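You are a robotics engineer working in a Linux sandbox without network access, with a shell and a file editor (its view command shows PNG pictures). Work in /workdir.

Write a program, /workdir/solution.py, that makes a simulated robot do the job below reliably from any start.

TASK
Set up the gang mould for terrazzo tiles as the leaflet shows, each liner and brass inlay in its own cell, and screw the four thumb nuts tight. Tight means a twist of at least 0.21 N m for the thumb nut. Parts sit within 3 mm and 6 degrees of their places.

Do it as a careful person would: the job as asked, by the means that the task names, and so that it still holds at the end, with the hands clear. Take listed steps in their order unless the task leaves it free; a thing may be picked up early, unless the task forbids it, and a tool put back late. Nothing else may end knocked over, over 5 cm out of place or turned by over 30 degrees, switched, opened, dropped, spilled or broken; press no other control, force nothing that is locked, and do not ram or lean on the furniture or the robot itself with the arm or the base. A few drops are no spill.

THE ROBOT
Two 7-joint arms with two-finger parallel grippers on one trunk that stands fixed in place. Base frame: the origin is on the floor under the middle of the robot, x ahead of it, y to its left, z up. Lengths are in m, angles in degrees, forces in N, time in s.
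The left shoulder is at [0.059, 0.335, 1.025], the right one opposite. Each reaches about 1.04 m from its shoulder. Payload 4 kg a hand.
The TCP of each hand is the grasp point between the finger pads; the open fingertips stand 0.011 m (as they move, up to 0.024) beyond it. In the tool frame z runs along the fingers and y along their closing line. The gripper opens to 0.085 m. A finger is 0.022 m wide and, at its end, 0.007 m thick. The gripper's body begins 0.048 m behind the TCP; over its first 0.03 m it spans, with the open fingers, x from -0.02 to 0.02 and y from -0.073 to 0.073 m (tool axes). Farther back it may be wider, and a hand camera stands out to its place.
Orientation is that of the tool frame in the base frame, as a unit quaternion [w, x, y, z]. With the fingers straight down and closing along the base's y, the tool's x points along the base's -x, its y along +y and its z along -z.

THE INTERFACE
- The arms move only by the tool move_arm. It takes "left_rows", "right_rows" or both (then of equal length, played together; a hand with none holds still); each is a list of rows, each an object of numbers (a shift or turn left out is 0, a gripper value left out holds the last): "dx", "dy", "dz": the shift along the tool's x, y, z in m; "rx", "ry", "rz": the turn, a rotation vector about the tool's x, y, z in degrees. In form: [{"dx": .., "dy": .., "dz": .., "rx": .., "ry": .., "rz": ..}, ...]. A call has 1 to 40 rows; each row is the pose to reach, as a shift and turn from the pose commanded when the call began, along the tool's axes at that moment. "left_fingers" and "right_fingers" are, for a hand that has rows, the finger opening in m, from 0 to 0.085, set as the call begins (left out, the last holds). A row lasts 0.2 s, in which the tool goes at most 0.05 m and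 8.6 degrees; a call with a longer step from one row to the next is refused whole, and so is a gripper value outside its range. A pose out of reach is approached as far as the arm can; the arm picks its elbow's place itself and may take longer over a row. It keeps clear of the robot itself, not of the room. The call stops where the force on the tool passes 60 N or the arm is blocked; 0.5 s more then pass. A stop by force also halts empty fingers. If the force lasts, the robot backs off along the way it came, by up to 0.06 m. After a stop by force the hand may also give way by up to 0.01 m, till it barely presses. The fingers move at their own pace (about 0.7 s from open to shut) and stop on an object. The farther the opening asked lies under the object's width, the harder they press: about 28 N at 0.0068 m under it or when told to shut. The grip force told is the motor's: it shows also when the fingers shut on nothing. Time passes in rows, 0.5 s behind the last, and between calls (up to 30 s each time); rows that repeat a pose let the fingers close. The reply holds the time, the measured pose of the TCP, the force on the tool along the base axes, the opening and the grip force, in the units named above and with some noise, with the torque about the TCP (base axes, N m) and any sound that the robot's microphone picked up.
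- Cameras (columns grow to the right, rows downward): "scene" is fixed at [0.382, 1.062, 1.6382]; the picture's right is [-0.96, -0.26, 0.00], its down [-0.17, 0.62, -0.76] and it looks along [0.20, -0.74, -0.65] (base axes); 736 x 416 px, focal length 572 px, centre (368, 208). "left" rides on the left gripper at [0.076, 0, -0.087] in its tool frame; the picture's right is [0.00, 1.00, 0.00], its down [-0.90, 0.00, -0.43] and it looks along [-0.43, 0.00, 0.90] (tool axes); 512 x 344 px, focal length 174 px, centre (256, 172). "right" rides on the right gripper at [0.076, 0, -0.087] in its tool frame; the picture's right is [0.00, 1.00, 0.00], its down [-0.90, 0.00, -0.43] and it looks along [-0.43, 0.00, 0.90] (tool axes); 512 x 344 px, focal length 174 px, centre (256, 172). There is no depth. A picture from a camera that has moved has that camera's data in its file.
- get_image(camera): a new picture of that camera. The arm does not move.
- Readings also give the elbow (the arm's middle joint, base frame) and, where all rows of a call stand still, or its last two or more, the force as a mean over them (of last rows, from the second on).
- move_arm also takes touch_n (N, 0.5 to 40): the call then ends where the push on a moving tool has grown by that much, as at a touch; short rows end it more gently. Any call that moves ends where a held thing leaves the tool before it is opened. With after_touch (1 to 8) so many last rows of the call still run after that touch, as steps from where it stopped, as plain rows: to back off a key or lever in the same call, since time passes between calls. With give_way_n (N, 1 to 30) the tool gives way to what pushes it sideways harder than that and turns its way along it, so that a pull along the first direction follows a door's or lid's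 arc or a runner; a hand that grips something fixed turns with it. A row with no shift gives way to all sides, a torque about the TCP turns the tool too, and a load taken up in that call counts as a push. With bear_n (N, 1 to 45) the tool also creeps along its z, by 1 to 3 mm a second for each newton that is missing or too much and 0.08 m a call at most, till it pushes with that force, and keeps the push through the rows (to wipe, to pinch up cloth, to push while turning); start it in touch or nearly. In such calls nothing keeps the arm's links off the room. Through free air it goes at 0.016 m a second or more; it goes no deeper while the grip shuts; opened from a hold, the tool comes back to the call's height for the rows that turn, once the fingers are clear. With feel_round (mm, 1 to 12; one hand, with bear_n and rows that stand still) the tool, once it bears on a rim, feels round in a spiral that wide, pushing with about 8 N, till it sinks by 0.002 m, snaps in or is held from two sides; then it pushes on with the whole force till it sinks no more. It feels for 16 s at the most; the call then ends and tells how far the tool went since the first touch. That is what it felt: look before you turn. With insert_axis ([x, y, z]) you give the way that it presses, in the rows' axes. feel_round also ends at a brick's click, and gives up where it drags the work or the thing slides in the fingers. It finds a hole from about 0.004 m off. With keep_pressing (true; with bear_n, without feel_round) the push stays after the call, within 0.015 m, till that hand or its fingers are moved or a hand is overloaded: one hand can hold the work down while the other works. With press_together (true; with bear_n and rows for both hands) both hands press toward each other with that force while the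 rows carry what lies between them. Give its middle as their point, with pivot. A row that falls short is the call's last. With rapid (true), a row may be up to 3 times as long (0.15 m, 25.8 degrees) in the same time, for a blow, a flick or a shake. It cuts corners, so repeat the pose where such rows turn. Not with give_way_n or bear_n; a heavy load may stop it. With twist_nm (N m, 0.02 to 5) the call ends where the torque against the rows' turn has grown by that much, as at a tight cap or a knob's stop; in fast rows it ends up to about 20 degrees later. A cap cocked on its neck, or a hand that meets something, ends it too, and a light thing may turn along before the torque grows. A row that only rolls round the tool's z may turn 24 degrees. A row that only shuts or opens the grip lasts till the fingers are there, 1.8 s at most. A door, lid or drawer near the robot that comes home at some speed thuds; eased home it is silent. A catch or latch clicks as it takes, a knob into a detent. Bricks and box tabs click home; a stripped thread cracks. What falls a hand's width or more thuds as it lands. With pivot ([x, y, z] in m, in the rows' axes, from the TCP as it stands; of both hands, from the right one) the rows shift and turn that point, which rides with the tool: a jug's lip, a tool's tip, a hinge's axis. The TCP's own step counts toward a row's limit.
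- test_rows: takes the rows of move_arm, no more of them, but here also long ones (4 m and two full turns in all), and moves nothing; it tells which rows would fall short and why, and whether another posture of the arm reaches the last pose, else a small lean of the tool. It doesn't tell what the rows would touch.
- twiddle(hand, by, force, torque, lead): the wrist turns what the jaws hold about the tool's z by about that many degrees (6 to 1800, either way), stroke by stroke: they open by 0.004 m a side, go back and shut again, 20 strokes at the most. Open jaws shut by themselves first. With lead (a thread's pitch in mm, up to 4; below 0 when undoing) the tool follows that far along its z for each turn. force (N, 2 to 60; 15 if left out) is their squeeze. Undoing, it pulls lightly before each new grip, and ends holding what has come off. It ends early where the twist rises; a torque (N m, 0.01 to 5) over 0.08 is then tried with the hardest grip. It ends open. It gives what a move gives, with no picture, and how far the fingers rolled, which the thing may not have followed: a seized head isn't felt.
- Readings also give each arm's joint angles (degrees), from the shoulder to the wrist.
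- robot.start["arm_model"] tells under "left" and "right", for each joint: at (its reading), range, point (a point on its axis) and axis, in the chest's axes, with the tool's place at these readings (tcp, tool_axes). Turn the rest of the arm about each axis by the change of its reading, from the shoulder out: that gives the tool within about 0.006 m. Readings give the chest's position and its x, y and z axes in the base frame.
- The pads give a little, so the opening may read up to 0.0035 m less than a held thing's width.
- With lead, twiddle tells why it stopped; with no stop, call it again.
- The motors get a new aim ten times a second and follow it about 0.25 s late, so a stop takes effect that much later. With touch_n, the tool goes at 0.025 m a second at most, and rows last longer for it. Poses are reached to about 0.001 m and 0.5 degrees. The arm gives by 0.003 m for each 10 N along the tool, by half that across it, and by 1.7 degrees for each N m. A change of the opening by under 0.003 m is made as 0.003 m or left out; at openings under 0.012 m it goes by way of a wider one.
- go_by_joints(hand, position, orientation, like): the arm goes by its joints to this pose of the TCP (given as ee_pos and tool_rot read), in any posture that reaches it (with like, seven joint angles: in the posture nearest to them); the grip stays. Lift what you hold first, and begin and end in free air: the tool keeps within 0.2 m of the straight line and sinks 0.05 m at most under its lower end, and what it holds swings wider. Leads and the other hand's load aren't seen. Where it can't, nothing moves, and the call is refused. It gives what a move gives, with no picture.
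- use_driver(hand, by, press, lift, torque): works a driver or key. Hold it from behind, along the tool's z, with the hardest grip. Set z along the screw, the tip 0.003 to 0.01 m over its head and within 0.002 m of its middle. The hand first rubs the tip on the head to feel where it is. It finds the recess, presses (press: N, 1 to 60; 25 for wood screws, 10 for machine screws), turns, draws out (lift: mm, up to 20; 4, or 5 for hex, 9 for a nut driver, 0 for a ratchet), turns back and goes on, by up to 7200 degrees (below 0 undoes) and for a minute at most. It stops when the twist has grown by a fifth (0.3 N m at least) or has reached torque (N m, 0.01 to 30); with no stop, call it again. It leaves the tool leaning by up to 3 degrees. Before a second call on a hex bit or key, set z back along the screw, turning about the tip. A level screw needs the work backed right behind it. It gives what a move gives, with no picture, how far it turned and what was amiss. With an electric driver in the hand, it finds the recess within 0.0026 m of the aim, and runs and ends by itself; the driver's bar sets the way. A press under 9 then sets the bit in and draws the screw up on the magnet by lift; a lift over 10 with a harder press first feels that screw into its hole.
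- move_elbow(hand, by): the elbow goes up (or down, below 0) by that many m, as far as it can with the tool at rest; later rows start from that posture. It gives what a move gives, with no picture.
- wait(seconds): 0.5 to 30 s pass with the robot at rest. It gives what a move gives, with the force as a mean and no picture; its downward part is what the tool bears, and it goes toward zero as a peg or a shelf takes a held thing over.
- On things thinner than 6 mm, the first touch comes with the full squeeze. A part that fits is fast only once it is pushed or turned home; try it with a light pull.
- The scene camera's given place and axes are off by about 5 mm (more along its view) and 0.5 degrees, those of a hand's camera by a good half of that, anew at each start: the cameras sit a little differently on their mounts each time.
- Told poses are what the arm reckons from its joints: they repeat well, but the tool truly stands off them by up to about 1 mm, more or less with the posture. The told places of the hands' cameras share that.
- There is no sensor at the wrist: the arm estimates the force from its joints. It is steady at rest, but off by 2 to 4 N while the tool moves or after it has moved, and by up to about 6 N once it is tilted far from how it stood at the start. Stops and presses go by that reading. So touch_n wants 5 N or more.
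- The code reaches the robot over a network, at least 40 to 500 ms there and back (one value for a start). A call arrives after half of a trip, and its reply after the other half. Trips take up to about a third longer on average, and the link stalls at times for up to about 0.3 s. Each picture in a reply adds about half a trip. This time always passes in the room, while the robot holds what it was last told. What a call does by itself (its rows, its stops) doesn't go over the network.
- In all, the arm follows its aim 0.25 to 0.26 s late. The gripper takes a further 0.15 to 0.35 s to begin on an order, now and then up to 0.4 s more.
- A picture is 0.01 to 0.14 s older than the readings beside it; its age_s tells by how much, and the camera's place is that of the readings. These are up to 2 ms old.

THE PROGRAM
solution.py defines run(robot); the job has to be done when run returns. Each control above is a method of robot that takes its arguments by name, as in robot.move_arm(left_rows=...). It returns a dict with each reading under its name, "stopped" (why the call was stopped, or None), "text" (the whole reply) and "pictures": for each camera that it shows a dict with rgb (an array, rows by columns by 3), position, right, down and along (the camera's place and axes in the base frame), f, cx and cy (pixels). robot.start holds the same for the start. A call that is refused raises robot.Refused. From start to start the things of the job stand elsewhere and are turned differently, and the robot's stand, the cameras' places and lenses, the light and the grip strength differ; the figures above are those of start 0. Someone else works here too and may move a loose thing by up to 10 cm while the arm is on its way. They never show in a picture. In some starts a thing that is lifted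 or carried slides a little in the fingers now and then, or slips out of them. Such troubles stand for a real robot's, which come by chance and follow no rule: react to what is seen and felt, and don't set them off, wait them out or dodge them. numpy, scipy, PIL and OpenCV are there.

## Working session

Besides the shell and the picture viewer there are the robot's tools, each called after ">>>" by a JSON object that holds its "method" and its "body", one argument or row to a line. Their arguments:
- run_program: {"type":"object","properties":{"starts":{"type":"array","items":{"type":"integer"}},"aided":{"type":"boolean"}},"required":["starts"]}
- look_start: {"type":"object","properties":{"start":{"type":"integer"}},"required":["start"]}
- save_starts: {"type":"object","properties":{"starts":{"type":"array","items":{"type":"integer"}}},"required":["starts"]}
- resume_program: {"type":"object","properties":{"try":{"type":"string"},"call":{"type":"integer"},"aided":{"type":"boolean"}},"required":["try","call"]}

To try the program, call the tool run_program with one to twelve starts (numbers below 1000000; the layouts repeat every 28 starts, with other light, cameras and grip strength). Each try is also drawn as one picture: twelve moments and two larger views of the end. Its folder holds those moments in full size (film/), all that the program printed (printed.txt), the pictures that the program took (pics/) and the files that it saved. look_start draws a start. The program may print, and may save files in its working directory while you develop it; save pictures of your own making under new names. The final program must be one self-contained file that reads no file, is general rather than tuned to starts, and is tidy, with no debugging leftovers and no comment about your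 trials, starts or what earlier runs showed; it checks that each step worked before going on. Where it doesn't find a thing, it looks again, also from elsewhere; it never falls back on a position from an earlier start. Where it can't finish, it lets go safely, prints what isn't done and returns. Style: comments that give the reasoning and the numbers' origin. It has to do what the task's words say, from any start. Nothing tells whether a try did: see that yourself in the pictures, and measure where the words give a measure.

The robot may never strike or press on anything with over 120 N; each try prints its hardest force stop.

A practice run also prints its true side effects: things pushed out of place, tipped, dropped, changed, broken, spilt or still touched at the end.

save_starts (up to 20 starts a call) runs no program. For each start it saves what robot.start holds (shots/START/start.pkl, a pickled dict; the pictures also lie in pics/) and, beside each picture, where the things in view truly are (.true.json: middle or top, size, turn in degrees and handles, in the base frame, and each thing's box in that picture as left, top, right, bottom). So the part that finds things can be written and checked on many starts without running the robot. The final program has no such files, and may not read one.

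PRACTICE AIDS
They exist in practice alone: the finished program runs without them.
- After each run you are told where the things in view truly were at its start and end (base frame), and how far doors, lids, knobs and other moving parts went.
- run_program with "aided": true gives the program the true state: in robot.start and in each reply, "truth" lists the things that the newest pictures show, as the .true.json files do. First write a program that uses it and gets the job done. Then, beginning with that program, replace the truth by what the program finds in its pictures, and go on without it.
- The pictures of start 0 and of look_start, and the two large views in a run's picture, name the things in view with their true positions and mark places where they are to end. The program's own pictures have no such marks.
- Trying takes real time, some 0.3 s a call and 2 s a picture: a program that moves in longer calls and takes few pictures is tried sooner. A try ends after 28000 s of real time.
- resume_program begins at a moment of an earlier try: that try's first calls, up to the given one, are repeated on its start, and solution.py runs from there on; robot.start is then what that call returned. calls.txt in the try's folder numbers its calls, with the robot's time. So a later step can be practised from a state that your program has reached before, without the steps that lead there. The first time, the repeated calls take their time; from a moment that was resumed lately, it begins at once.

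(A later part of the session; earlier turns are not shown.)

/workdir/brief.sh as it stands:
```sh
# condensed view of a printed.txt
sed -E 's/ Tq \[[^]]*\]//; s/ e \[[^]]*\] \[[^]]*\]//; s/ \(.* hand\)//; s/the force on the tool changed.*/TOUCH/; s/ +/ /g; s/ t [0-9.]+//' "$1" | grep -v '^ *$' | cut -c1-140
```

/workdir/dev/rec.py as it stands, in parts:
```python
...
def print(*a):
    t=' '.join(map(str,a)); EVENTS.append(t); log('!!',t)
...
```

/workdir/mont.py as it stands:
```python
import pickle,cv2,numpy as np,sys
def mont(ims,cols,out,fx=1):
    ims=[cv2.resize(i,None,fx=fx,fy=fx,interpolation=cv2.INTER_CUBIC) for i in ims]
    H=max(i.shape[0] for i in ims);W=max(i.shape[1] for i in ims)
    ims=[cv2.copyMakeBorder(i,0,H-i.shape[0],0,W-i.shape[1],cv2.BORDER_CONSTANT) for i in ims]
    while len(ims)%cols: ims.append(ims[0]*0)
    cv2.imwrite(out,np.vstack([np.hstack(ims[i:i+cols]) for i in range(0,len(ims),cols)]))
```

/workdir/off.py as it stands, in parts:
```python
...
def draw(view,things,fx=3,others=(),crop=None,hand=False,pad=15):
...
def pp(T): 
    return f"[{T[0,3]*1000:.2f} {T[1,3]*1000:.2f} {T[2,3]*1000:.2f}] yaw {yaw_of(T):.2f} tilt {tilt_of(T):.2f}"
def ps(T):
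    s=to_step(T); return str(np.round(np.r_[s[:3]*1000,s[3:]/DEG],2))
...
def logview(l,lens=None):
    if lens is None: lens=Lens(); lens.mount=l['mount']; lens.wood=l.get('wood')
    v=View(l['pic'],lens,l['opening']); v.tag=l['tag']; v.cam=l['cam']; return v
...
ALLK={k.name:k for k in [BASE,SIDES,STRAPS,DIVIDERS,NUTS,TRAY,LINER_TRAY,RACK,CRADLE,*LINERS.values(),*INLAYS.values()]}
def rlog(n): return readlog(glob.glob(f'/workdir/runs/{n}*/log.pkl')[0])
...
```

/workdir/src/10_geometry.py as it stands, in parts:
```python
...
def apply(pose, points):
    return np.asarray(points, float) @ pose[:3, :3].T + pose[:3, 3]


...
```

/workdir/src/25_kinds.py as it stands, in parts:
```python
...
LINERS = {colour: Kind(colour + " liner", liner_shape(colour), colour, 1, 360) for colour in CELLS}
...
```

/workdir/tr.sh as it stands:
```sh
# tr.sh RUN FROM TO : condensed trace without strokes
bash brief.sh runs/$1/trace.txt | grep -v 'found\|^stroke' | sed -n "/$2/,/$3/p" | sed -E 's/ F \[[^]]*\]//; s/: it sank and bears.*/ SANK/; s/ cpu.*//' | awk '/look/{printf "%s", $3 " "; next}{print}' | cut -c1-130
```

View /workdir/v/a.png

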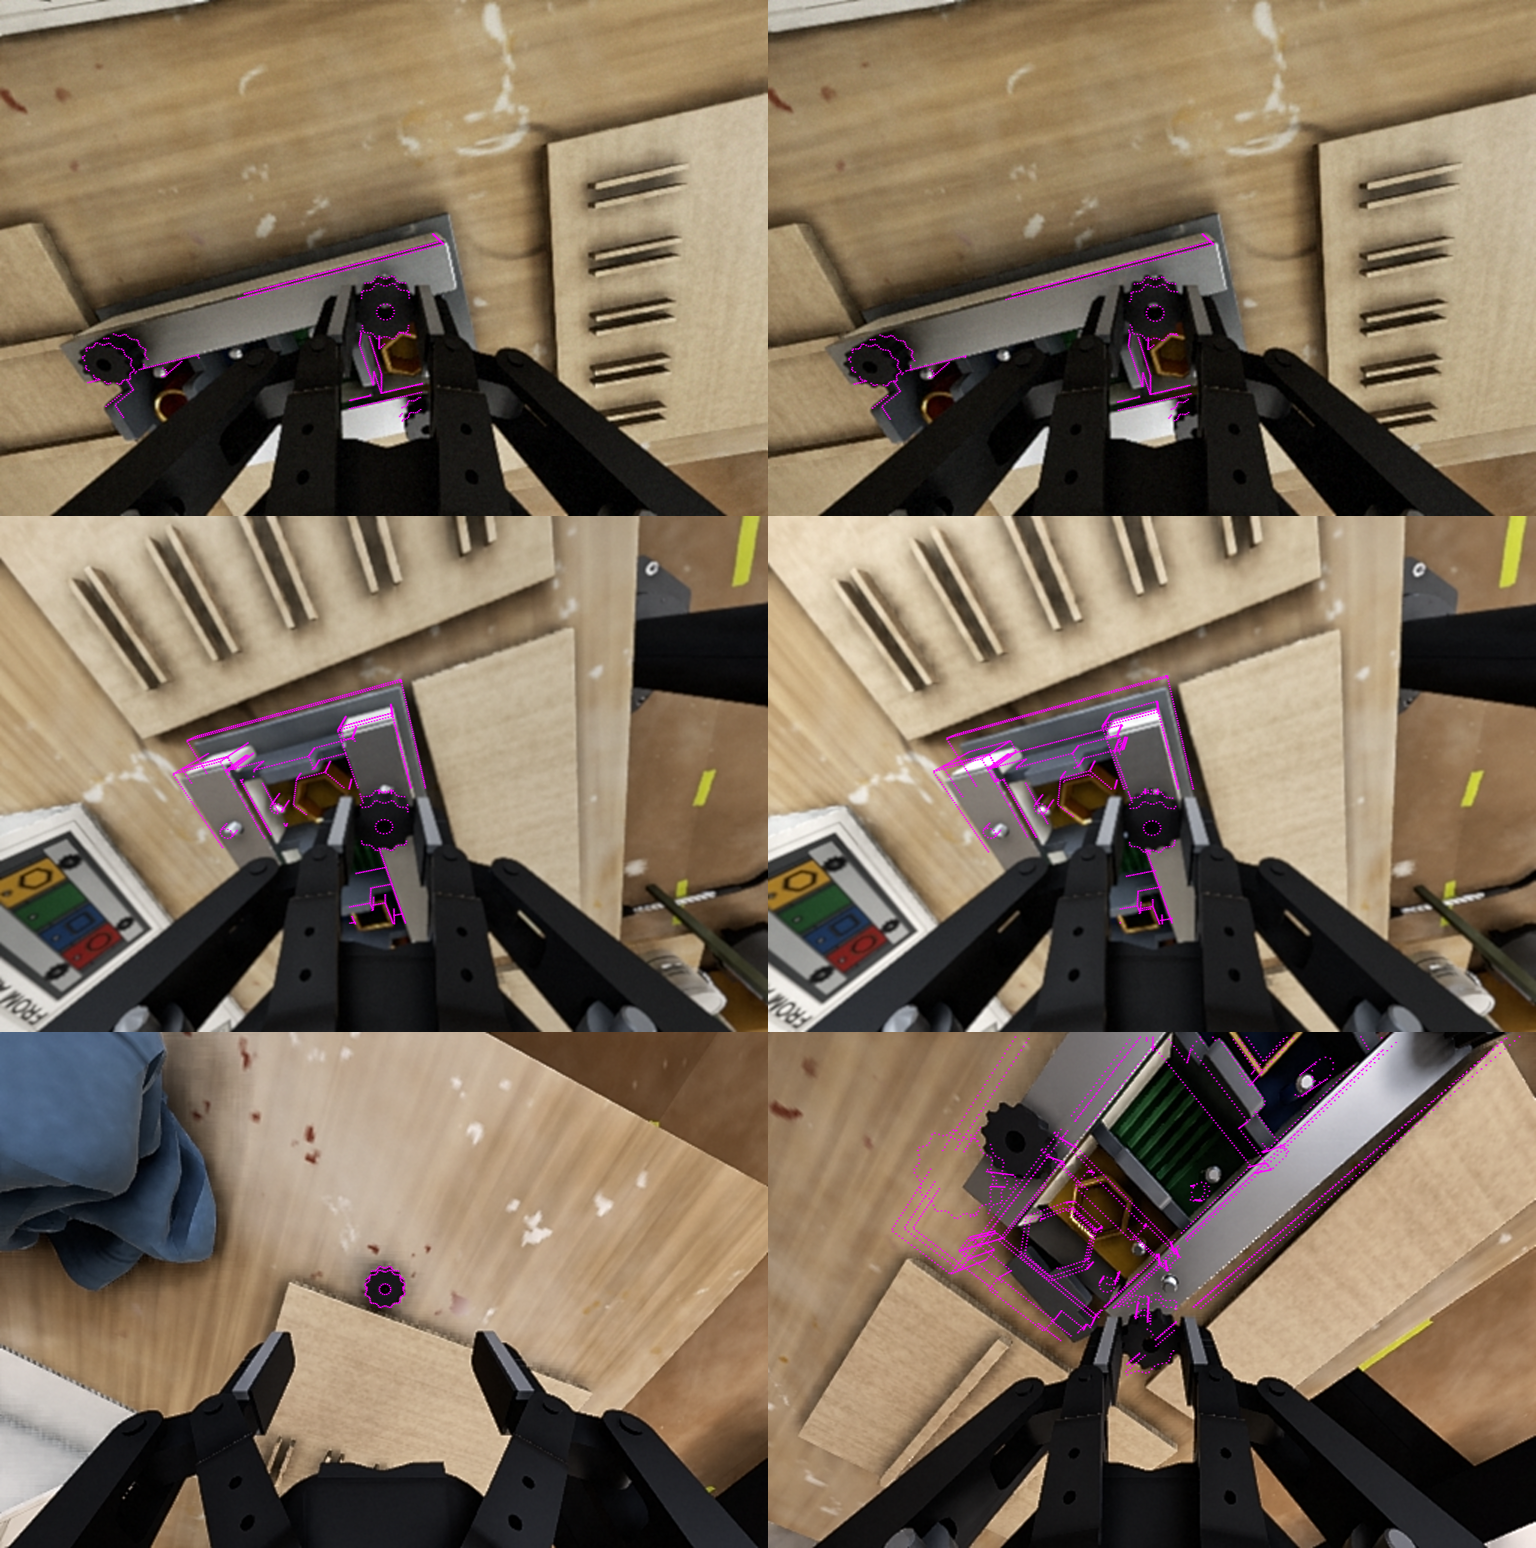

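```bash
cd /workdir && for s in 1 3 8; do echo == $s; bash tr.sh 023_start$s 'checkpoint base' 'checkpoint 9' | grep -B4 -A12 '!! [0-9]* s: stopped'; done; echo == 7; bash tr.sh 023_start7 'checkpoint 4' XXX | head -24
```

```text
== 1
== checkpoint 3 call 118
 plan blue liner left True 1.64 5.0 24.6 6.0 6.0
121  confirm blue liner 0.6 0.53 [ 0.36 -0.26 0. 0. 0. -0.16]
gripped 24.6 l [615.2 92.1 784.2] w 25.3 24.6 
!! 298 s: stopped in row 3: the held thing left the tool; the commanded pose is now the measured one
128 130 132 134 136 138 141 143 145 147 149 151  mould 0.6 0.6 4399 [ 1.18 -1. 0.91 0.07 -0.02 0.13]
 plan blue liner left True 1.63 5.0 24.6 6.0 6.0
154  confirm blue liner 0.62 0.54 [ 1.07 -0.27 0. 0. 0. -0.19]
gripped 24.6 l [620.1 88. 784. ] w 24.9 24.9 
162  held 0.58 0.37 0.41 0.4 [ 0.19 0.07 0.01 0. 0.09 -0.04]
 mould 0.56 0.56 2339 [-0.93 1.07 0.06 -0.02 -0.01 -0.08]
down 25.9 l [726.4 20.6 811.6] w 24.9 24.8 8: TOUCH
felt 0.5 [-2.3 1. ] l [724.7 21.6 786.2] w 24.9 24.6 
168  mould 0.56 0.56 2394 [ 0.13 0.09 0.17 -0.02 0. 0.03]
 seated blue liner 0.68 0.68 285 [-0.7 -0.1 1.25 0.61 0.32 -0.98]
== checkpoint 4 call 168
 plan yellow liner right True 1.14 -0.0 26.7 6.0 6.0
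== 3
== checkpoint 2 call 99
 plan red liner left True 1.24 10.0 48.3 6.0 6.0
102  confirm red liner 0.45 0.4 [-1.34 1.2 0. 0. 0. -0.02]
gripped 48.3 l [586.9 -94.8 774.2] w 48.5 36.5 
!! 225 s: stopped in row 3: the held thing left the tool; the commanded pose is now the measured one
109 111 113 115 117 119 122 124 126 128 130 132  mould 0.58 0.58 5048 [-0.66 -1.35 0.4 -0.02 0.02 0. ]
 plan red liner left True 1.23 10.0 48.3 6.0 6.0
135  confirm red liner 0.49 0.44 [-0.89 0.88 0. 0. 0. 0.11]
gripped 48.3 l [587.1 -93.5 773.7] w 48.5 36.9 
143  held 0.39 0.28 0.28 0.28 [-0.11 0.09 -0.03 -0.04 0.1 0.02]
 mould 0.58 0.57 2371 [ 1.35 1.21 -0.2 -0. 0.05 -0.06]
down -0.0 l [735.2 6. 775.8] w 48.5 36.6 
149  mould 0.59 0.59 2371 [-0.04 0.18 -0.01 -0. 0.04 -0.02]
 seated red liner 0.55 0.55 291 [-0.07 0.88 0.79 0.61 0.11 -0.15]
== checkpoint 3 call 149
 plan blue liner right True 1.35 5.0 24.6 6.0 6.0
152  confirm blue liner 0.55 0.48 [-0.63 -0.22 0. 0. 0. -0.58]
== 8
== checkpoint 2 call 99
 plan red liner right True 2.19 5.0 28.1 6.0 4.0
101  confirm red liner 0.42 0.37 [-0.14 0.13 0.47 -0.95 1.68 0.37]
gripped 28.1 r [ 513.3 -133.5 779.4] w 28.1 19.7 
!! 251 s: stopped in row 4: the held thing left the tool; the commanded pose is now the measured one
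112 114 116 118 120 122 125 127 129 131 133 135  mould 0.64 0.64 5174 [ 0.69 1.77 0.01 -0.01 -0.01 -0.12]
 plan red liner right True 2.2 -5.0 28.1 6.0 4.0
137  confirm red liner 0.44 0.38 [-1.59 0.65 -1.11 0.4 1.45 0.1 ]
gripped 28.1 r [ 518.4 -127.3 778.7] w 28.5 19.9 
145  held 0.47 0.41 0.41 [ 0.49 0.12 0.7 0.07 -0.35 -0.16]
 mould 0.58 0.58 1860 [-1.91 -1.81 -0.18 0. -0.02 0.11]
down -1.1 r [ 735.8 -173.2 783.3] w 28.5 19.8 
151  mould 0.6 0.6 1862 [-0.07 -0.04 -0.15 -0. -0.02 0.01]
 seated red liner 0.55 0.55 267 [-0.78 -0.65 -0.11 -0.36 -0.96 -0.76]
== checkpoint 3 call 151
 plan blue liner right True 1.34 5.0 24.6 6.0 6.0
153  confirm blue liner 0.51 0.47 [ 0. -0.45 0. 0. 0. 0.15]
== 7
== checkpoint 4 call 127
 plan yellow liner left True 1.92 -0.0 26.7 6.0 6.0
129  confirm yellow liner 0.46 0.4 [-1.03 1.32 1.46 0.23 0.03 -0.01]
gripped 26.7 l [522.3 181.6 784.5] w 0.0 25.4 
!! 273 s: the fingers did not close on the yellow liner
136 140 142 144 146 148 151 155 157 159 161 163  mould 0.58 0.58 4606 [ 1.69 -0.74 0.43 -0.03 -0.03 0.25]
 gone yellow liner 0.12
 plan yellow liner left True 1.92 -0.0 26.7 6.0 6.0
166  confirm yellow liner 0.52 0.45 [-0.68 2.02 1.6 -0.28 -1.1 -0.2 ]
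gripped 26.7 l [518.6 201. 780.7] w 26.9 38.5 
!! 333 s: stopped in row 1: the held thing left the tool; the commanded pose is now the measured one
174 176 178 180 182 184 187 189 191 193 195 197  mould 0.58 0.58 4630 [-0.14 -0.11 0.48 -0.02 -0.03 -0.07]
 gone yellow liner 0.05
 plan yellow liner left True 1.34 5.0 26.7 6.0 6.0
200  confirm yellow liner 0.28 0.23 [-1.56 1.79 0. 0. 0. 0.22]
gripped 26.7 l [542.6 217.1 791.6] w 0.0 31.6 
!! 380 s: the fingers did not close on the yellow liner
207 209 211 213 215 217 220 222 224 226 228 230  mould 0.58 0.58 4614 [-0.13 -0.07 0.37 -0.03 -0.03 0.04]
 plan yellow liner left True 1.34 5.0 26.7 6.0 6.0
233  confirm yellow liner 0.29 0.24 [-1.81 1.69 0. 0. 0. 0.05]
gripped 26.7 l [542.7 217.1 791.4] w 0.0 28.9 
!! 433 s: the fingers did not close on the yellow liner
240 242 244 246 248 250 253 255 257 259 261 263  mould 0.58 0.58 4612 [-0. 0.11 0.49 -0.03 -0.03 0.04]
 plan yellow liner left True 1.34 5.0 26.7 6.0 6.0
```

```bash
cd /workdir && python3 - <<'E'
from off import *
ims=[]
L=rlog('023_start7')
for c in (129,166,200):
    i=[k for k,l in enumerate(L) if l['n']==c][0]
    y=[(ALLK[n].shape,p) for n,p in L[i+1]['things'] if n=='yellow liner']
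    ims.append(draw(logview(L[i]),y,4,crop=True,pad=45))
    print(c,pp(y[0][1]),apply(y[0][1],LINERS['yellow'].middle),[t for t in L[i]['truth'] if 'yellow' in t['name']])
    print('   ',[pp(p) for n,p in L[i]['things'] if n=='yellow liner'],[pp(p) for n,p in L[i]['things'] if n=='liner board'],ps(L[i]['mount']))
mont(ims,3,'v/a.png')
E
grep 'found yellow' runs/023_start7/trace.txt
```

```text
129 [536.95 185.14 750.06] yaw -79.70 tilt 12.24 [0.53536541 0.18506202 0.75739433] [{'name': 'yellow liner', 'centre': [0.535, 0.185, 0.755], 'size': [0.048, 0.068, 0.015], 'yaw': -80.0, 'tilt': 12, 'foot_top_z': [0.74, 0.771]}]
    ['[536.17 183.90 748.40] yaw -79.70 tilt 12.01'] ['[589.32 143.29 740.00] yaw -0.30 tilt 0.00'] [-0.83  0.51  2.53  0.18 -0.11  0.05]
166 [532.41 202.08 748.77] yaw -83.94 tilt 10.86 [0.53099393 0.20211308 0.75613563] []
    ['[530.81 201.21 746.82] yaw -83.64 tilt 11.06'] ['[589.32 143.29 740.00] yaw -0.30 tilt 0.00'] [-0.83  0.51  2.53  0.18 -0.11  0.05]
200 [549.25 222.28 757.00] yaw -50.67 tilt 0.00 [0.54925053 0.22228485 0.7645    ] []
    ['[548.84 219.95 757.00] yaw -50.89 tilt 0.00'] ['[589.32 143.29 740.00] yaw -0.30 tilt 0.00'] [-0.83  0.51  2.53  0.18 -0.11  0.05]
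  found yellow liner 0.47 [536.2 183.9 748.4] yaw -79.7 tilt 12.0
  found yellow liner 0.46 [530.8 201.2 746.8] yaw -83.6 tilt 11.1
  found yellow liner 0.26 [548.8 219.9 757.0] yaw -50.9 tilt 0.0
```

View /workdir/v/a.png

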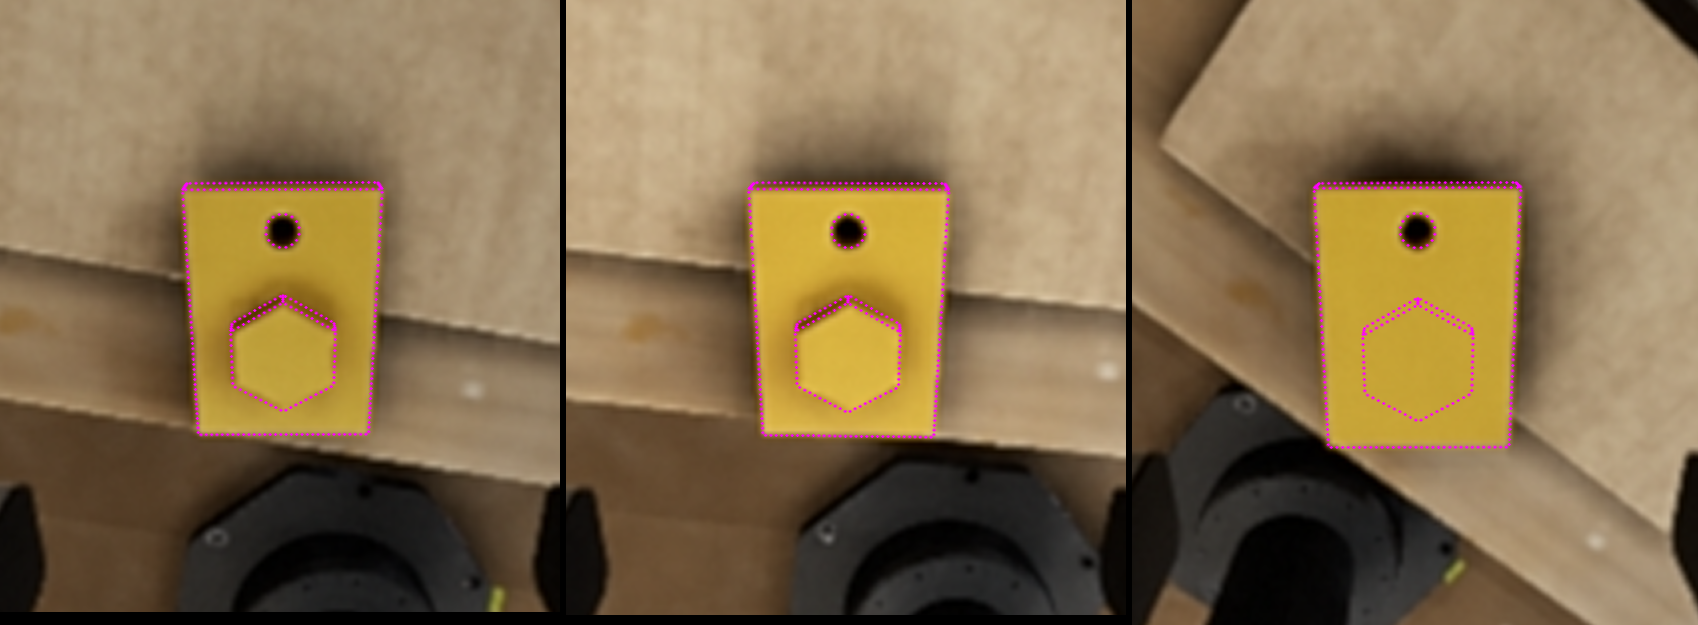

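```bash
cd /workdir && cat > t42.py <<'E'
from off import *
import re
# held lines where the first fit did not win, or the change is large
for d in sorted(glob.glob(f'runs/{sys.argv[1]}_*')):
    seat='';n=0
    for line in open(d+'/trace.txt'):
        w=line.split()
        if not w: continue
        if w[0]=='plan': seat=line.split('plan')[1].split(' True')[0].split(' False')[0].strip()
        if w[0]=='[look': n=w[2]
        if w[0]=='held':
            sc=[float(x) for x in line.split('[')[0].split()[1:]]; v=np.array([float(x) for x in line.split('[')[1].strip(' ]\n').split()])
            if np.argmax(sc) or abs(v[0])>2 or abs(v[2])>1.5 or abs(v[4])>1.5 or max(sc)<0.25: print(d[5:],n,seat,sc,v[[0,2,4]])
E
python3 t42.py 023; grep -h 'felt\|^down' runs/023_*/trace.txt | awk '{print $1}' | sort | uniq -c; for s in 0 1 2 3 8; do echo -n "$s: "; grep -h '^felt' runs/023_start$s/trace.txt | sed -E 's/felt ([-0-9.]+) \[ *([-0-9.]+) +([-0-9.]+) *\] (.).*/\4\1(\2,\3)/' | tr '\n' ' '; echo; done
```

```text
023_start0 120 red liner left [0.43, 0.39, 0.34] [0.81 0.47 1.9 ]
023_start0 173 round inlay right [0.24, 0.16, 0.18, 0.17] [-0.1   0.02 -0.02]
023_start0 190 square inlay left [0.21, 0.18, 0.18] [ 0.46 -0.96  1.78]
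023_start0 578 thumb nut 3 left [0.57, 0.48, 0.47] [ 1.2  -0.32  2.05]
023_start1 180 yellow liner right [0.48, 0.41, 0.41] [ 0.29 -0.47  3.67]
023_start1 213 square inlay right [0.19, 0.18, 0.17, 0.07] [ 0.55 -0.05  0.04]
023_start1 726 thumb nut 4 right [0.63, 0.54, 0.57] [ 1.43 -0.05 -2.62]
023_start2 177 round inlay right [0.18, 0.16, 0.18, 0.18] [  3.9   -3.1  -14.36]
023_start2 179 round inlay right [0.16, 0.12, 0.11] [0.15 0.61 0.21]
023_start2 196 square inlay left [0.19, 0.16, 0.17] [ 0.97 -0.36  0.5 ]
023_start2 232 divider 1 left [0.52, 0.36, 0.38, 0.35] [-2.59  0.01 -0.01]
023_start3 224 hexagon inlay right [0.3, 0.19, 0.26] [0.01 1.52 0.9 ]
023_start3 258 hexagon inlay right [0.27, 0.2, 0.21] [-0.25  1.55 -1.62]
023_start3 348 divider 2 right [0.42, 0.43, 0.34] [  2.23  -1.22 -11.09]
023_start3 576 thumb nut 2 right [0.15, 0.13, 0.11] [ 0.55  0.44 -1.27]
023_start3 584 thumb nut 2 right [0.13, 0.12, 0.12] [ 2.14  0.58 -0.61]
023_start3 588 thumb nut 2 right [0.13, 0.1, 0.12] [-0.17  0.32 -1.16]
023_start3 594 thumb nut 2 right [0.13, 0.09, 0.09] [ 0.24  0.02 -0.9 ]
023_start7 103 red liner left [0.46, 0.39, 0.4] [0.76 1.37 2.02]
023_start8 170 blue liner right [0.2, 0.4, 0.28] [  0.86  -1.74 -19.88]
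023_start8 324 divider 5 right [0.47, 0.33, 0.45, 0.47] [  1.66  -2.24 -14.87]
    110 down
     60 felt
0: l0.0(0.5,1.8) l-0.4(2.5,1.6) l7.9(0.2,2.9) l0.3(-1.2,1.9) l9.6(0.9,1.) l8.8(1.1,1.3) r7.9(4.7,-3.6) 
1: r0.1(0.5,-0.6) l0.1(-0.8,-0.3) r-0.2(0.2,0.9) l-0.4(-1.8,-1.9) l0.5(-2.3,1.) r-0.0(0.3,-2.) r2.1(-0.2,-1.4) r6.5(-0.8,-2.3) 
2: l0.4(0.6,0.8) l0.4(-1.7,0.7) r0.7(-1.,-0.7) l0.2(-1.,0.) r0.3(-0.5,0.6) r-3.0(-3.9,1.) l1.1(-2.8,-0.4) r0.3(-3.3,-0.1) l0.3(-0.9,1.6) r13.3(2.4,-2.) r13.2(2.1,-1.9) r12.3(2.4,-1.7) 
3: r0.7(1.3,-0.6) r3.8(-0.3,-1.1) r3.3(1.5,-0.2) r2.9(1.3,-1.1) r3.1(0.9,-1.3) r3.1(0.9,-0.5) r3.7(3.,1.1) r2.7(-0.1,-0.) r2.5(0.3,-0.7) r2.4(0.8,1.5) r3.9(-0.4,2.1) r3.8(-0.3,2.1) r3.9(-1.,-1.2) r2.5(-0.7,-2.3) r4.9(0.4,0.6) r4.4(1.5,-1.9) r4.2(3.7,-1.5) r26.5(-0.2,0.1) r24.8(1.2,2.9) r23.0(1.9,4.8) r0.2(-1.2,-1.9) r13.8(0.6,2.2) r12.9(1.2,2.1) r11.5(0.8,2.2) 
8: r1.8(0.6,-0.3) r10.9(4.1,-0.1) r10.6(3.,0.5) r10.7(1.9,-0.3) l0.2(-0.6,-1.4) r-4.1(1.,9.3) 
```

```bash
cd /workdir && ls . src dev runs && cat src/70_job.py
```

```text
.:
brief.sh
dev
found.pkl
found_0.pkl
found_1.pkl
found_11.pkl
found_13.pkl
found_14.pkl
found_19.pkl
found_2.pkl
found_22.pkl
found_24.pkl
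found_3.pkl
found_7.pkl
found_8.pkl
geo.py
m0.pkl
m0l.pkl
mk.sh
mont.py
o1.txt
o2.txt
off.py
pad.pkl
pics
runs
shots
solution.py
src
start0
t1.py
t10.py
t11.py
t12.py
t13.py
t14.py
t15.py
t16.py
t17.py
t18.py
t19.py
t2.py
t20.py
t21.py
t22.py
t23.py
t24.py
t25.py
t26.py
t27.py
t28.py
t29.py
t3.py
t30.py
t31.py
t32.py
t33.py
t34.py
t35.py
t36.py
t4.py
t40.py
t41.py
t42.py
t5.py
t6.py
t7.py
t8.py
t9.py
tr.sh
truth.py
v

dev:
e1.py
e10.py
e2.py
e3.py
e4.py
e5.py
e6.py
e7.py
e8.py
e9.py
explib.py
full.py
rec.py

runs:
002_start1
004_start0
005_start0
006_start0
007_start0
008_start0
008_start1
008_start2
008_start3
009_start11
009_start13
009_start14
009_start19
009_start22
009_start24
009_start7
009_start8
010_start24
010_start8
011_start0
012_start0
013_start0
014_start0
015_start0
016_start0
017_start0
018_start0
019_start0
020_start0
020_start7
021_start0
021_start7
022_start7
023_start0
023_start1
023_start2
023_start3
023_start7
023_start8

src:
10_geometry.py
20_models.py
25_kinds.py
30_vision.py
35_find.py
40_arms.py
50_plan.py
55_seats.py
60_bench.py
70_job.py


# ---------------------------------------------------------------------------
# The job
# ---------------------------------------------------------------------------

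SAFE = TABLE + 0.074   # nothing on the bench is as high: the mould with its nuts comes to 68 mm
# Lines along the bench from which to look: distance ahead and twist of the hand. Each further
# one looks from another side, behind what hid a part before.
SCANS = [(0.67, 90), (0.61, 0), (0.69, 170)]


def note(*words):
    pass


def check(stopped):
    if stopped:
        raise Trouble(stopped)


def aloft(tool, load=(), level=SAFE):
    """A tool pose, raised till the hand and its load (points in its frame) clear everything."""
    points = np.r_[hand_points(0), hand_points(85), np.reshape(load, (-1, 3))]
    return raised(tool, max(level - apply(tool, points)[:, 2].min(), 0.0))


class Hold:
    """A part in a hand. `grip` is the tool's pose in the part's frame."""

    def __init__(self, arm, thing, grip, width):
        self.arm, self.thing, self.grip, self.width = arm, thing, grip, width
        self.origin = thing.pose
        self.sure = tilt_of(thing.pose) < 1   # taken off a known level, and not pushed about since

    @property
    def load(self):
        return apply(inv(self.grip), self.thing.kind.corners)

    @property
    def lost(self):
        return self.arm.opening < self.width - 4 * MM   # the pads give by 3.5 mm at most

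    def refit(self, view):
        """See how the part sits now: it can slide along the pads and turn about their closing line."""
        kind, pose = self.thing.kind, view.tool @ inv(self.grip)
        pads = apply(self.grip, Z * (tip_ahead(self.width) - 5 * MM))
        axes = flat(*pads, np.arctan2(self.grip[1, 1], self.grip[0, 1]) / DEG - 90)
        loose = spread(2, 0.3, 1.5, 0.3, 2, 0.4)
        turned = [pose @ axes @ turn(Y, angle) @ inv(axes) for angle in range(-18, 19, 3)]
        offsets = lattice(view.tool[:3, 0], view.tool[:3, 2], (12, 12))
        starts = [(pose, spread(2, 0.3, 0.15, 0.3, 0.15, 0.4))] * bool(self.sure) + [(pose, loose)]
        starts += [(start, loose) for start in sweep(kind, turned, offsets, [view], ())[:2]]
        fits = [fit_shape(kind.shape, start, [view], play, (), (4, 3, 2, 1.5), axes) for start, play in starts]
        scores = [merit(kind, fit, [view], ()) for fit in fits]
        scores[0] *= 1.5 if self.sure else HABIT
        score, fit = best(zip(scores, fits))
        note("held", *scores, inv(pose @ axes) @ fit.pose @ axes)
        if score < FOUND / 2:
            raise Trouble(f"the {kind.name} is not seen in the fingers")
        self.sure &= fit is fits[0]
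        self.thing.pose, self.grip = fit.pose, inv(fit.pose) @ view.tool


class Job:
    def __init__(self, robot):
        self.robot, self.readings = robot, dict(robot.start)
        self.arms = {hand: Arm(robot, hand, self.readings) for hand in HANDS}
        self.bench, self.hold, self.tight = Bench(), None, []

    # -- Getting about ------------------------------------------------------

    def travel(self, arm, goal, fingers=None):
        """Up, across and down to the goal; the way down ends at a touch."""
        load = self.hold.load if self.hold and self.hold.arm is arm else ()
        start, end = (within_reach(arm.hand, aloft(tool, load)) for tool in (arm.aim, goal))
        across = [aloft(pose, load, SAFE - 0.003) for pose in path(arm.hand, start, end)]
        if apart(arm.aim, start)[0] > 3 * MM:
            check(arm.play(path(arm.hand, arm.aim, start, 0.02)))
        # The elbow drifts sideways over many moves, and the wrist's joints with it.
        askew = np.abs(arm.joints - posture(arm.hand, arm.aim)[1]).max() > 25
        if not len(load) and (askew or not passable(arm.hand, [start] + across)):
            check(arm.move(raised(start, 0.05)))
            arm.swing(raised(end, 0.05))
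            across = path(arm.hand, arm.aim, end)
        check(arm.play(across + [end], fingers))
        if apart(end, goal)[0] > MM:
            check(arm.move(goal, pace=0.005, touch_n=12))

    def park(self, arm):
        """Out of the other arm's way and clear of the bench."""
        place = tool_pose((0.5, 0.52 * SIGN[arm.hand], 0.95), 150 * SIGN[arm.hand])
        if apart(arm.aim, place)[0] > 0.02:
            try:
                self.travel(arm, place)
            except Trouble:
                arm.swing(place)

    def use(self, hand):
        self.park(self.arms[HANDS[hand == "left"]])
        return self.arms[hand]

    # -- Looking ------------------------------------------------------------

    def scan(self, hand, ahead, twist):
        """One hand looks along its half of the bench, in pictures that overlap by half."""
        arm, views = self.use(hand), []
        for y in np.arange(0.6, -0.01, -0.12):
            tool = tool_pose((ahead, y * SIGN[hand], 0.873), twist * SIGN[hand])
            self.travel(arm, within_reach(hand, tool), OPEN)
            views.append(arm.look())
        if arm.lens.wood is None:
            arm.lens.learn_wood(views[1:])
            fit_mount(views)
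        return views

    def survey(self):
        views = []
        for ahead, twist in SCANS:
            views += [view for hand in HANDS for view in self.scan(hand, ahead, twist)]
            missing = self.bench.find_all(views)
            if not missing:
                return
            note("missing", *[kind.name for kind in missing])
        if BASE in missing:
            raise Trouble("the base is not to be found")

    # -- The base -----------------------------------------------------------

    def slide_base(self):
        """Both hands take the two near studs and slide the base to where they reach all of it."""
        base = self.bench.base
        goal = working_place(base.pose, self.bench.room(base))
        note("slide", base.pose, goal)
        if max(apart(base.pose, goal) / np.array([4 * MM, 2])) < 1:
            return
        studs = np.array([(x, y, STUD_TOP - 16) for x, y in STUDS]) * MM
        near = studs[np.argsort(apply(base.pose, studs)[:, 0])[:2]]
        near = near[np.argsort(-apply(base.pose, near)[:, 1])]
        grips = {}
        for hand, stud in zip(HANDS, near):
            # Cameras and wrists outward, so that the hands have room side by side.
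            twist = -90 * SIGN[hand] + wrap(yaw_of(base.pose) - 90, 180)
            options = [inv(base.pose) @ tool_pose(apply(base.pose, stud), twist, lean * Y)
                       @ shift(z=-tip_ahead(0.0)) for lean in range(0, -26, -5)]
            able = np.isfinite(strain(hand, base.pose @ options, 0.04) + strain(hand, goal @ options, 0.04))
            grips[hand] = options[able.argmax() if able.any() else -1]
        self.park(self.arms["left"])
        for hand in HANDS[::-1]:
            arm = self.arms[hand]
            self.travel(arm, aloft(base.pose @ grips[hand]), 0.03)
            self.bench.refit_mould([arm.look()])
            check(arm.move(base.pose @ grips[hand], pace=0.005, touch_n=10))
        # The two cameras differ a little about the base's place; each hand stays where it is.
        grips = {hand: inv(base.pose) @ arm.aim for hand, arm in self.arms.items()}
        self.together(grips, [base.pose], 0.0)
        if min(arm.opening for arm in self.arms.values()) < 3 * MM:
            raise Trouble("a hand has missed its stud")
        step = to_step(inv(base.pose) @ goal)
        count = int(apart(base.pose, goal)[0] / 0.003 + apart(base.pose, goal)[1]) + 1
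        self.together(grips, [base.pose @ from_step(step * min(i / count, 1)) for i in range(1, count + 3)])
        self.bench.move_mould(goal)
        self.together(grips, [goal], 0.03)
        for arm in self.arms.values():
            check(arm.move(within_reach(arm.hand, aloft(arm.aim)), pace=0.02))
        self.bench.refit_mould([self.arms["left"].look()])

    def together(self, grips, poses, fingers=None):
        """Move both hands with the base through its poses."""
        options = {hand + "_rows": arm.rows([pose @ grips[hand] for pose in poses])
                   for hand, arm in self.arms.items()}
        if fingers is not None:
            options.update({hand + "_fingers": fingers for hand in HANDS})
        stopped = self.arms["left"].note(self.robot.move_arm(**options))
        for hand, arm in self.arms.items():
            arm.resync(None if stopped else poses[-1] @ grips[hand])
        check(stopped)

    # -- Picking and placing ------------------------------------------------

    def take(self, thing, carry, insist):
        """Grip a part as planned; False if a close look at it calls for a new plan first."""
        arm, kind = self.use(carry.hand), thing.kind

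        def above():
            tool, way = thing.pose @ carry.grip, way_in(thing.pose)
            return within_reach(arm.hand, shift(*way / way[2] * (aloft(tool)[2, 3] - tool[2, 3])) @ tool)

        self.travel(arm, above(), OPEN)
        was = thing.pose
        if not self.bench.confirm(thing, arm.look()):
            if not insist or thing.kind is not kind:
                return False
            thing.pose = min(alike(kind, thing.pose), key=lambda pose: apart(was, pose)[1])
        tool = thing.pose @ carry.grip
        check(arm.move(above(), fingers=carry.width + 2 * carry.take_play))
        check(arm.move(shift(*way_in(thing.pose) * 0.025) @ tool, tool, pace=0.005, touch_n=10))
        # Closing centres the part between the pads and squares it to them.
        miss = to_step(inv(tool) @ arm.pose) * (1, 0, 1, 0, 1, 0)
        arm.play([arm.aim], 0.0, free=False)
        state(arm, "gripped %.1f" % (carry.width * 1000))
        if not -0.004 < arm.opening - carry.width < 0.002:
            raise Trouble("the fingers did not close on the " + kind.name)
        self.hold = Hold(arm, thing, carry.grip @ from_step(miss), carry.width)
        check(arm.move(shift(*way_in(thing.pose) * 0.012) @ arm.aim, pace=0.004))
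        return True

    def line_up(self, targets, height):
        """Bring the held part above the best of the targets, and see how it sits in the fingers.

        Returns the target, the fingers' play there and the last picture.
        """
        hold, arm = self.hold, self.hold.arm
        for _ in range(3):
            landing = plan_landing(arm.hand, aloft(arm.aim, hold.load), hold.grip, hold.width,
                                   targets, height, self.bench.room(hold.thing))
            if not landing:
                raise Trouble(f"the {hold.thing.kind.name} can't be set in as it is held")
            goal = raised(landing[0], height) @ hold.grip
            if apart(arm.aim, goal)[0] > 0.02:
                self.travel(arm, goal)
            else:
                check(arm.move(raised(goal, 0.005), goal, pace=0.005, touch_n=12))
            view = arm.look()
            if hold.lost:
                raise Trouble(f"the {hold.thing.kind.name} has slipped out")
            hold.refit(view)
            if max(apart(goal, raised(landing[0], height) @ hold.grip) / np.array([3 * MM, 2])) < 1:
                break
        return (*landing, view)

    def release(self, play):
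        arm, width, self.hold = self.hold.arm, self.hold.width, None
        arm.play([arm.aim], width + 2 * min(play, 0.004), free=False)
        check(arm.move(within_reach(arm.hand, aloft(arm.aim)), pace=0.015))

    def set_down(self, spots):
        hold, arm = self.hold, self.hold.arm
        spot, play, _ = self.line_up(spots, 0.025)
        tool = spot @ hold.grip
        check(arm.press(raised(tool, 0.025), raised(tool, 0.006), pace=0.004, force=8))
        arm.press(raised(tool, -0.003), pace=0.001, force=6)
        state(arm, "set down %.1f" % ((arm.pose[2, 3] - tool[2, 3]) * 1000))
        hold.thing.pose = spot
        self.release(play)

    def fetch(self, seat):
        """Take the best-placed part for a seat, by way of a free spot where one grip won't do."""
        bench = self.bench
        for turn_number in range(8):
            targets = alike(seat.kind, raised(bench.place_of(seat), seat.rest))
            plans = [(*plan_carry(thing, targets, seat.entry + 0.005, bench.room(thing), bench.base.pose), thing)
                     for thing in bench.loose(seat.kind)]
            carry, direct, cost, thing = min(plans, key=lambda plan: plan[2], default=[None] * 4)
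            if not carry:
                break
            note("plan", seat.name, carry.hand, direct, cost, twist_and_lean(carry.grip)[1][1], carry.width * 1000, carry.take_play * 1000, carry.leave_play * 1000)
            if self.take(thing, carry, turn_number % 3 == 2):
                if direct:
                    return
                self.set_down([carry.target])
        raise Trouble("no way was found to bring the " + seat.name)

    def insert(self, seat, tool):
        """Lower the held part into its seat; True if it went all the way."""
        arm = self.hold.arm

        def depth():
            return arm.pose[2, 3] - tool[2, 3]

        if arm.press(raised(tool, seat.entry + 0.006), raised(tool, seat.entry + 0.003), pace=0.003, force=8):
            return False
        if not arm.press(raised(tool, max(seat.entry - 0.009, -0.002)), pace=0.001, force=6):
            arm.press(raised(tool, -0.003), pace=0.002, force=7)
        state(arm, "down %.1f" % (depth() * 1000))
        home = seat.rest + min(3 * MM, seat.entry / 3)
        for push in (8, 8, 15):   # a rim may hold it up, then the shoulder below a stud's thread
            if depth() > home and not self.hold.lost:
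                arm.play([arm.aim] * 3, bear_n=push, feel_round=3, insert_axis=(-arm.aim[2, :3]).tolist())
                state(arm, "felt %.1f %s" % (depth() * 1000, (arm.pose[:2, 3] - tool[:2, 3]).round(4) * 1000))
        return depth() < home and not self.hold.lost

    def fill(self, seat):
        bench, height = self.bench, max(seat.entry + 0.008, 0.022)
        self.fetch(seat)
        hold, arm = self.hold, self.hold.arm
        for _ in range(4):
            place = raised(bench.place_of(seat), seat.rest)
            target, play, view = self.line_up(alike(seat.kind, place), height - seat.rest)
            turned = inv(place) @ target
            bench.refit_mould([view])
            if seat.on:   # a liner has a little play, mostly in turning about its pin
                offset = bench.seated(seat.on, view, spread(0.5, 0.2, 0.1, 0.03, 0.03, 0.5))[1]
                seat.on.thing.pose = levelled(seat.on.thing.pose @ offset)
            tool = bench.place_of(seat) @ turned @ hold.grip
            if self.insert(seat, tool):
                break
            check(arm.move(raised(arm.aim, tool[2, 3] + height - arm.aim[2, 3]), pace=0.004))
            hold.sure = False
        else:
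            raise Trouble(f"the {seat.name} does not go in")
        seat.thing = hold.thing
        seat.thing.pose = raised(bench.place_of(seat) @ turned, seat.rest * (seat.kind is NUTS))
        self.release(play)
        view = arm.look()
        bench.refit_mould([view])
        score, offset = bench.seated(seat, view, spread(1, 1, 1, 1, 1, 2))

    # -- The nuts -----------------------------------------------------------

    def tighten(self, seat):
        """Run a nut down stroke by stroke, each a turn of the whole hand about the stud."""
        bench, width = self.bench, 30 * MM
        plan = plan_strokes(bench.place_of(seat), bench.room(seat.thing))
        if not plan:
            raise Trouble(f"no hand can turn {seat.name}")
        arm, grip, stroke = self.use(plan[0]), *plan[1:]
        note("strokes", arm.hand, stroke, *twist_and_lean(grip)[1], twist_and_lean(bench.place_of(seat) @ grip)[0])
        self.travel(arm, within_reach(arm.hand, aloft(bench.place_of(seat) @ grip)), width + 0.012)
        bench.refit_mould([arm.look()])
        place, stops = bench.place_of(seat), 0

        def arc(first, last, sink=0.0):
            count = int(abs(last - first) / 7.5) + 1
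            return [raised(place @ turn(Z, -first - share * (last - first)) @ grip, sink * (0.5 - share))
                    for share in np.arange(1, count + 1) / count]

        def centre():
            """The arm yields to the nut along the closing line, which tells where the stud is."""
            closing = arm.aim[:3, 1]
            return shift(*closing * (closing @ (arm.pose[:3, 3] - arm.aim[:3, 3])))

        check(arm.move(aloft(place @ grip), raised(place @ grip, 0.5 * MM), pace=0.004, touch_n=10))
        total = 0
        for number in range(3000 // stroke + 6):
            arm.play([arm.aim], 0.0, free=False)
            if not -0.004 < arm.opening - width < 0.002:
                raise Trouble(f"the fingers did not close on {seat.name}")
            c1 = centre(); w1 = arm.opening
            place = c1 @ place
            stopped = arm.play(arc(0, stroke, MM), free=False, twist_nm=0.35)
            angle = -wrap(yaw_of(inv(place) @ arm.aim @ inv(grip)))
            c2 = centre()
            place = c2 @ place
            total += angle
            state(arm, "stroke %d %.0f c %.1f %.1f w %.1f" % (number, total, (c1[:3, 3] @ (place @ grip)[:3, 1]) * 1000, (c2[:3, 3] @ arm.aim[:3, 1]) * 1000, w1 * 1000))
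            stops = stops + 1 if stopped else 0
            arm.play([arm.aim], width + 0.012, free=False)
            if stops >= 3:
                break
            check(arm.play(arc(angle, 0, -MM)))
        check(arm.move(within_reach(arm.hand, aloft(arm.aim)), pace=0.015))
        view = arm.look()
        bench.refit_mould([view])
        seat.thing.pose = bench.place_of(seat) @ turn(Z, -angle)
        bench.seated(seat, view, spread(0.3, 0.3, 3, 0.3, 0.3, 10))
        if stops < 3:
            raise Trouble(f"{seat.name} does not get tight")
        self.tight.append(seat)

    # -- The whole ----------------------------------------------------------

    def free_hands(self):
        """Set aside what is held, and lift both hands clear."""
        if self.hold and not self.hold.lost:
            hold, bench = self.hold, self.bench
            hold.sure = False
            try:
                check(hold.arm.move(within_reach(hold.arm.hand, aloft(hold.arm.aim, hold.load)), pace=0.01))
                self.set_down(free_spots(hold.thing.kind, bench.room(hold.thing), bench.base.pose) + [hold.origin])
            except Trouble as trouble:
                print("While setting a part aside:", trouble)
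        if self.hold and not self.hold.lost:   # back where it came from, by feel
            tool = self.hold.origin @ self.hold.grip
            self.travel(self.hold.arm, within_reach(self.hold.arm.hand, aloft(tool, self.hold.load)))
            self.hold.arm.press(raised(tool, -0.01), pace=0.003, force=7)
        self.hold = None
        for arm in self.arms.values():
            if apart(arm.aim, aloft(arm.aim))[0] > 3 * MM:
                arm.play([arm.aim], arm.opening + 0.008, free=False)
                arm.move(within_reach(arm.hand, aloft(arm.aim)), pace=0.01)

    def persist(self, action, *arguments):
        """Do a step; after any trouble, look at the whole bench again and begin the step anew."""
        for attempt in range(6):
            try:
                if attempt:
                    self.free_hands()
                    self.survey()
                return action(*arguments)
            except (Trouble, self.robot.Refused) as trouble:
                last = trouble
                print(f"{self.readings['time_s']:.0f} s:", trouble)
        raise Trouble(last)

    def begin(self):
        for hand, arm in self.arms.items():
            arm.swing(tool_pose((0.55, 0.55 * SIGN[hand], 0.95), 90 * SIGN[hand]))
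        self.survey()

    def work(self):
        if not self.bench.things:
            self.persist(self.begin)
            self.persist(self.slide_base)
            dump(self, "base")
        for i, seat in enumerate(self.bench.seats):
            if not seat.thing:
                self.persist(self.fill, seat)
                dump(self, i)
            if seat.kind is NUTS and seat not in self.tight:
                self.persist(self.tighten, seat)
                dump(self, f"t{i}")

    def finish(self):
        self.free_hands()
        for arm in self.arms.values():
            self.park(arm)
```

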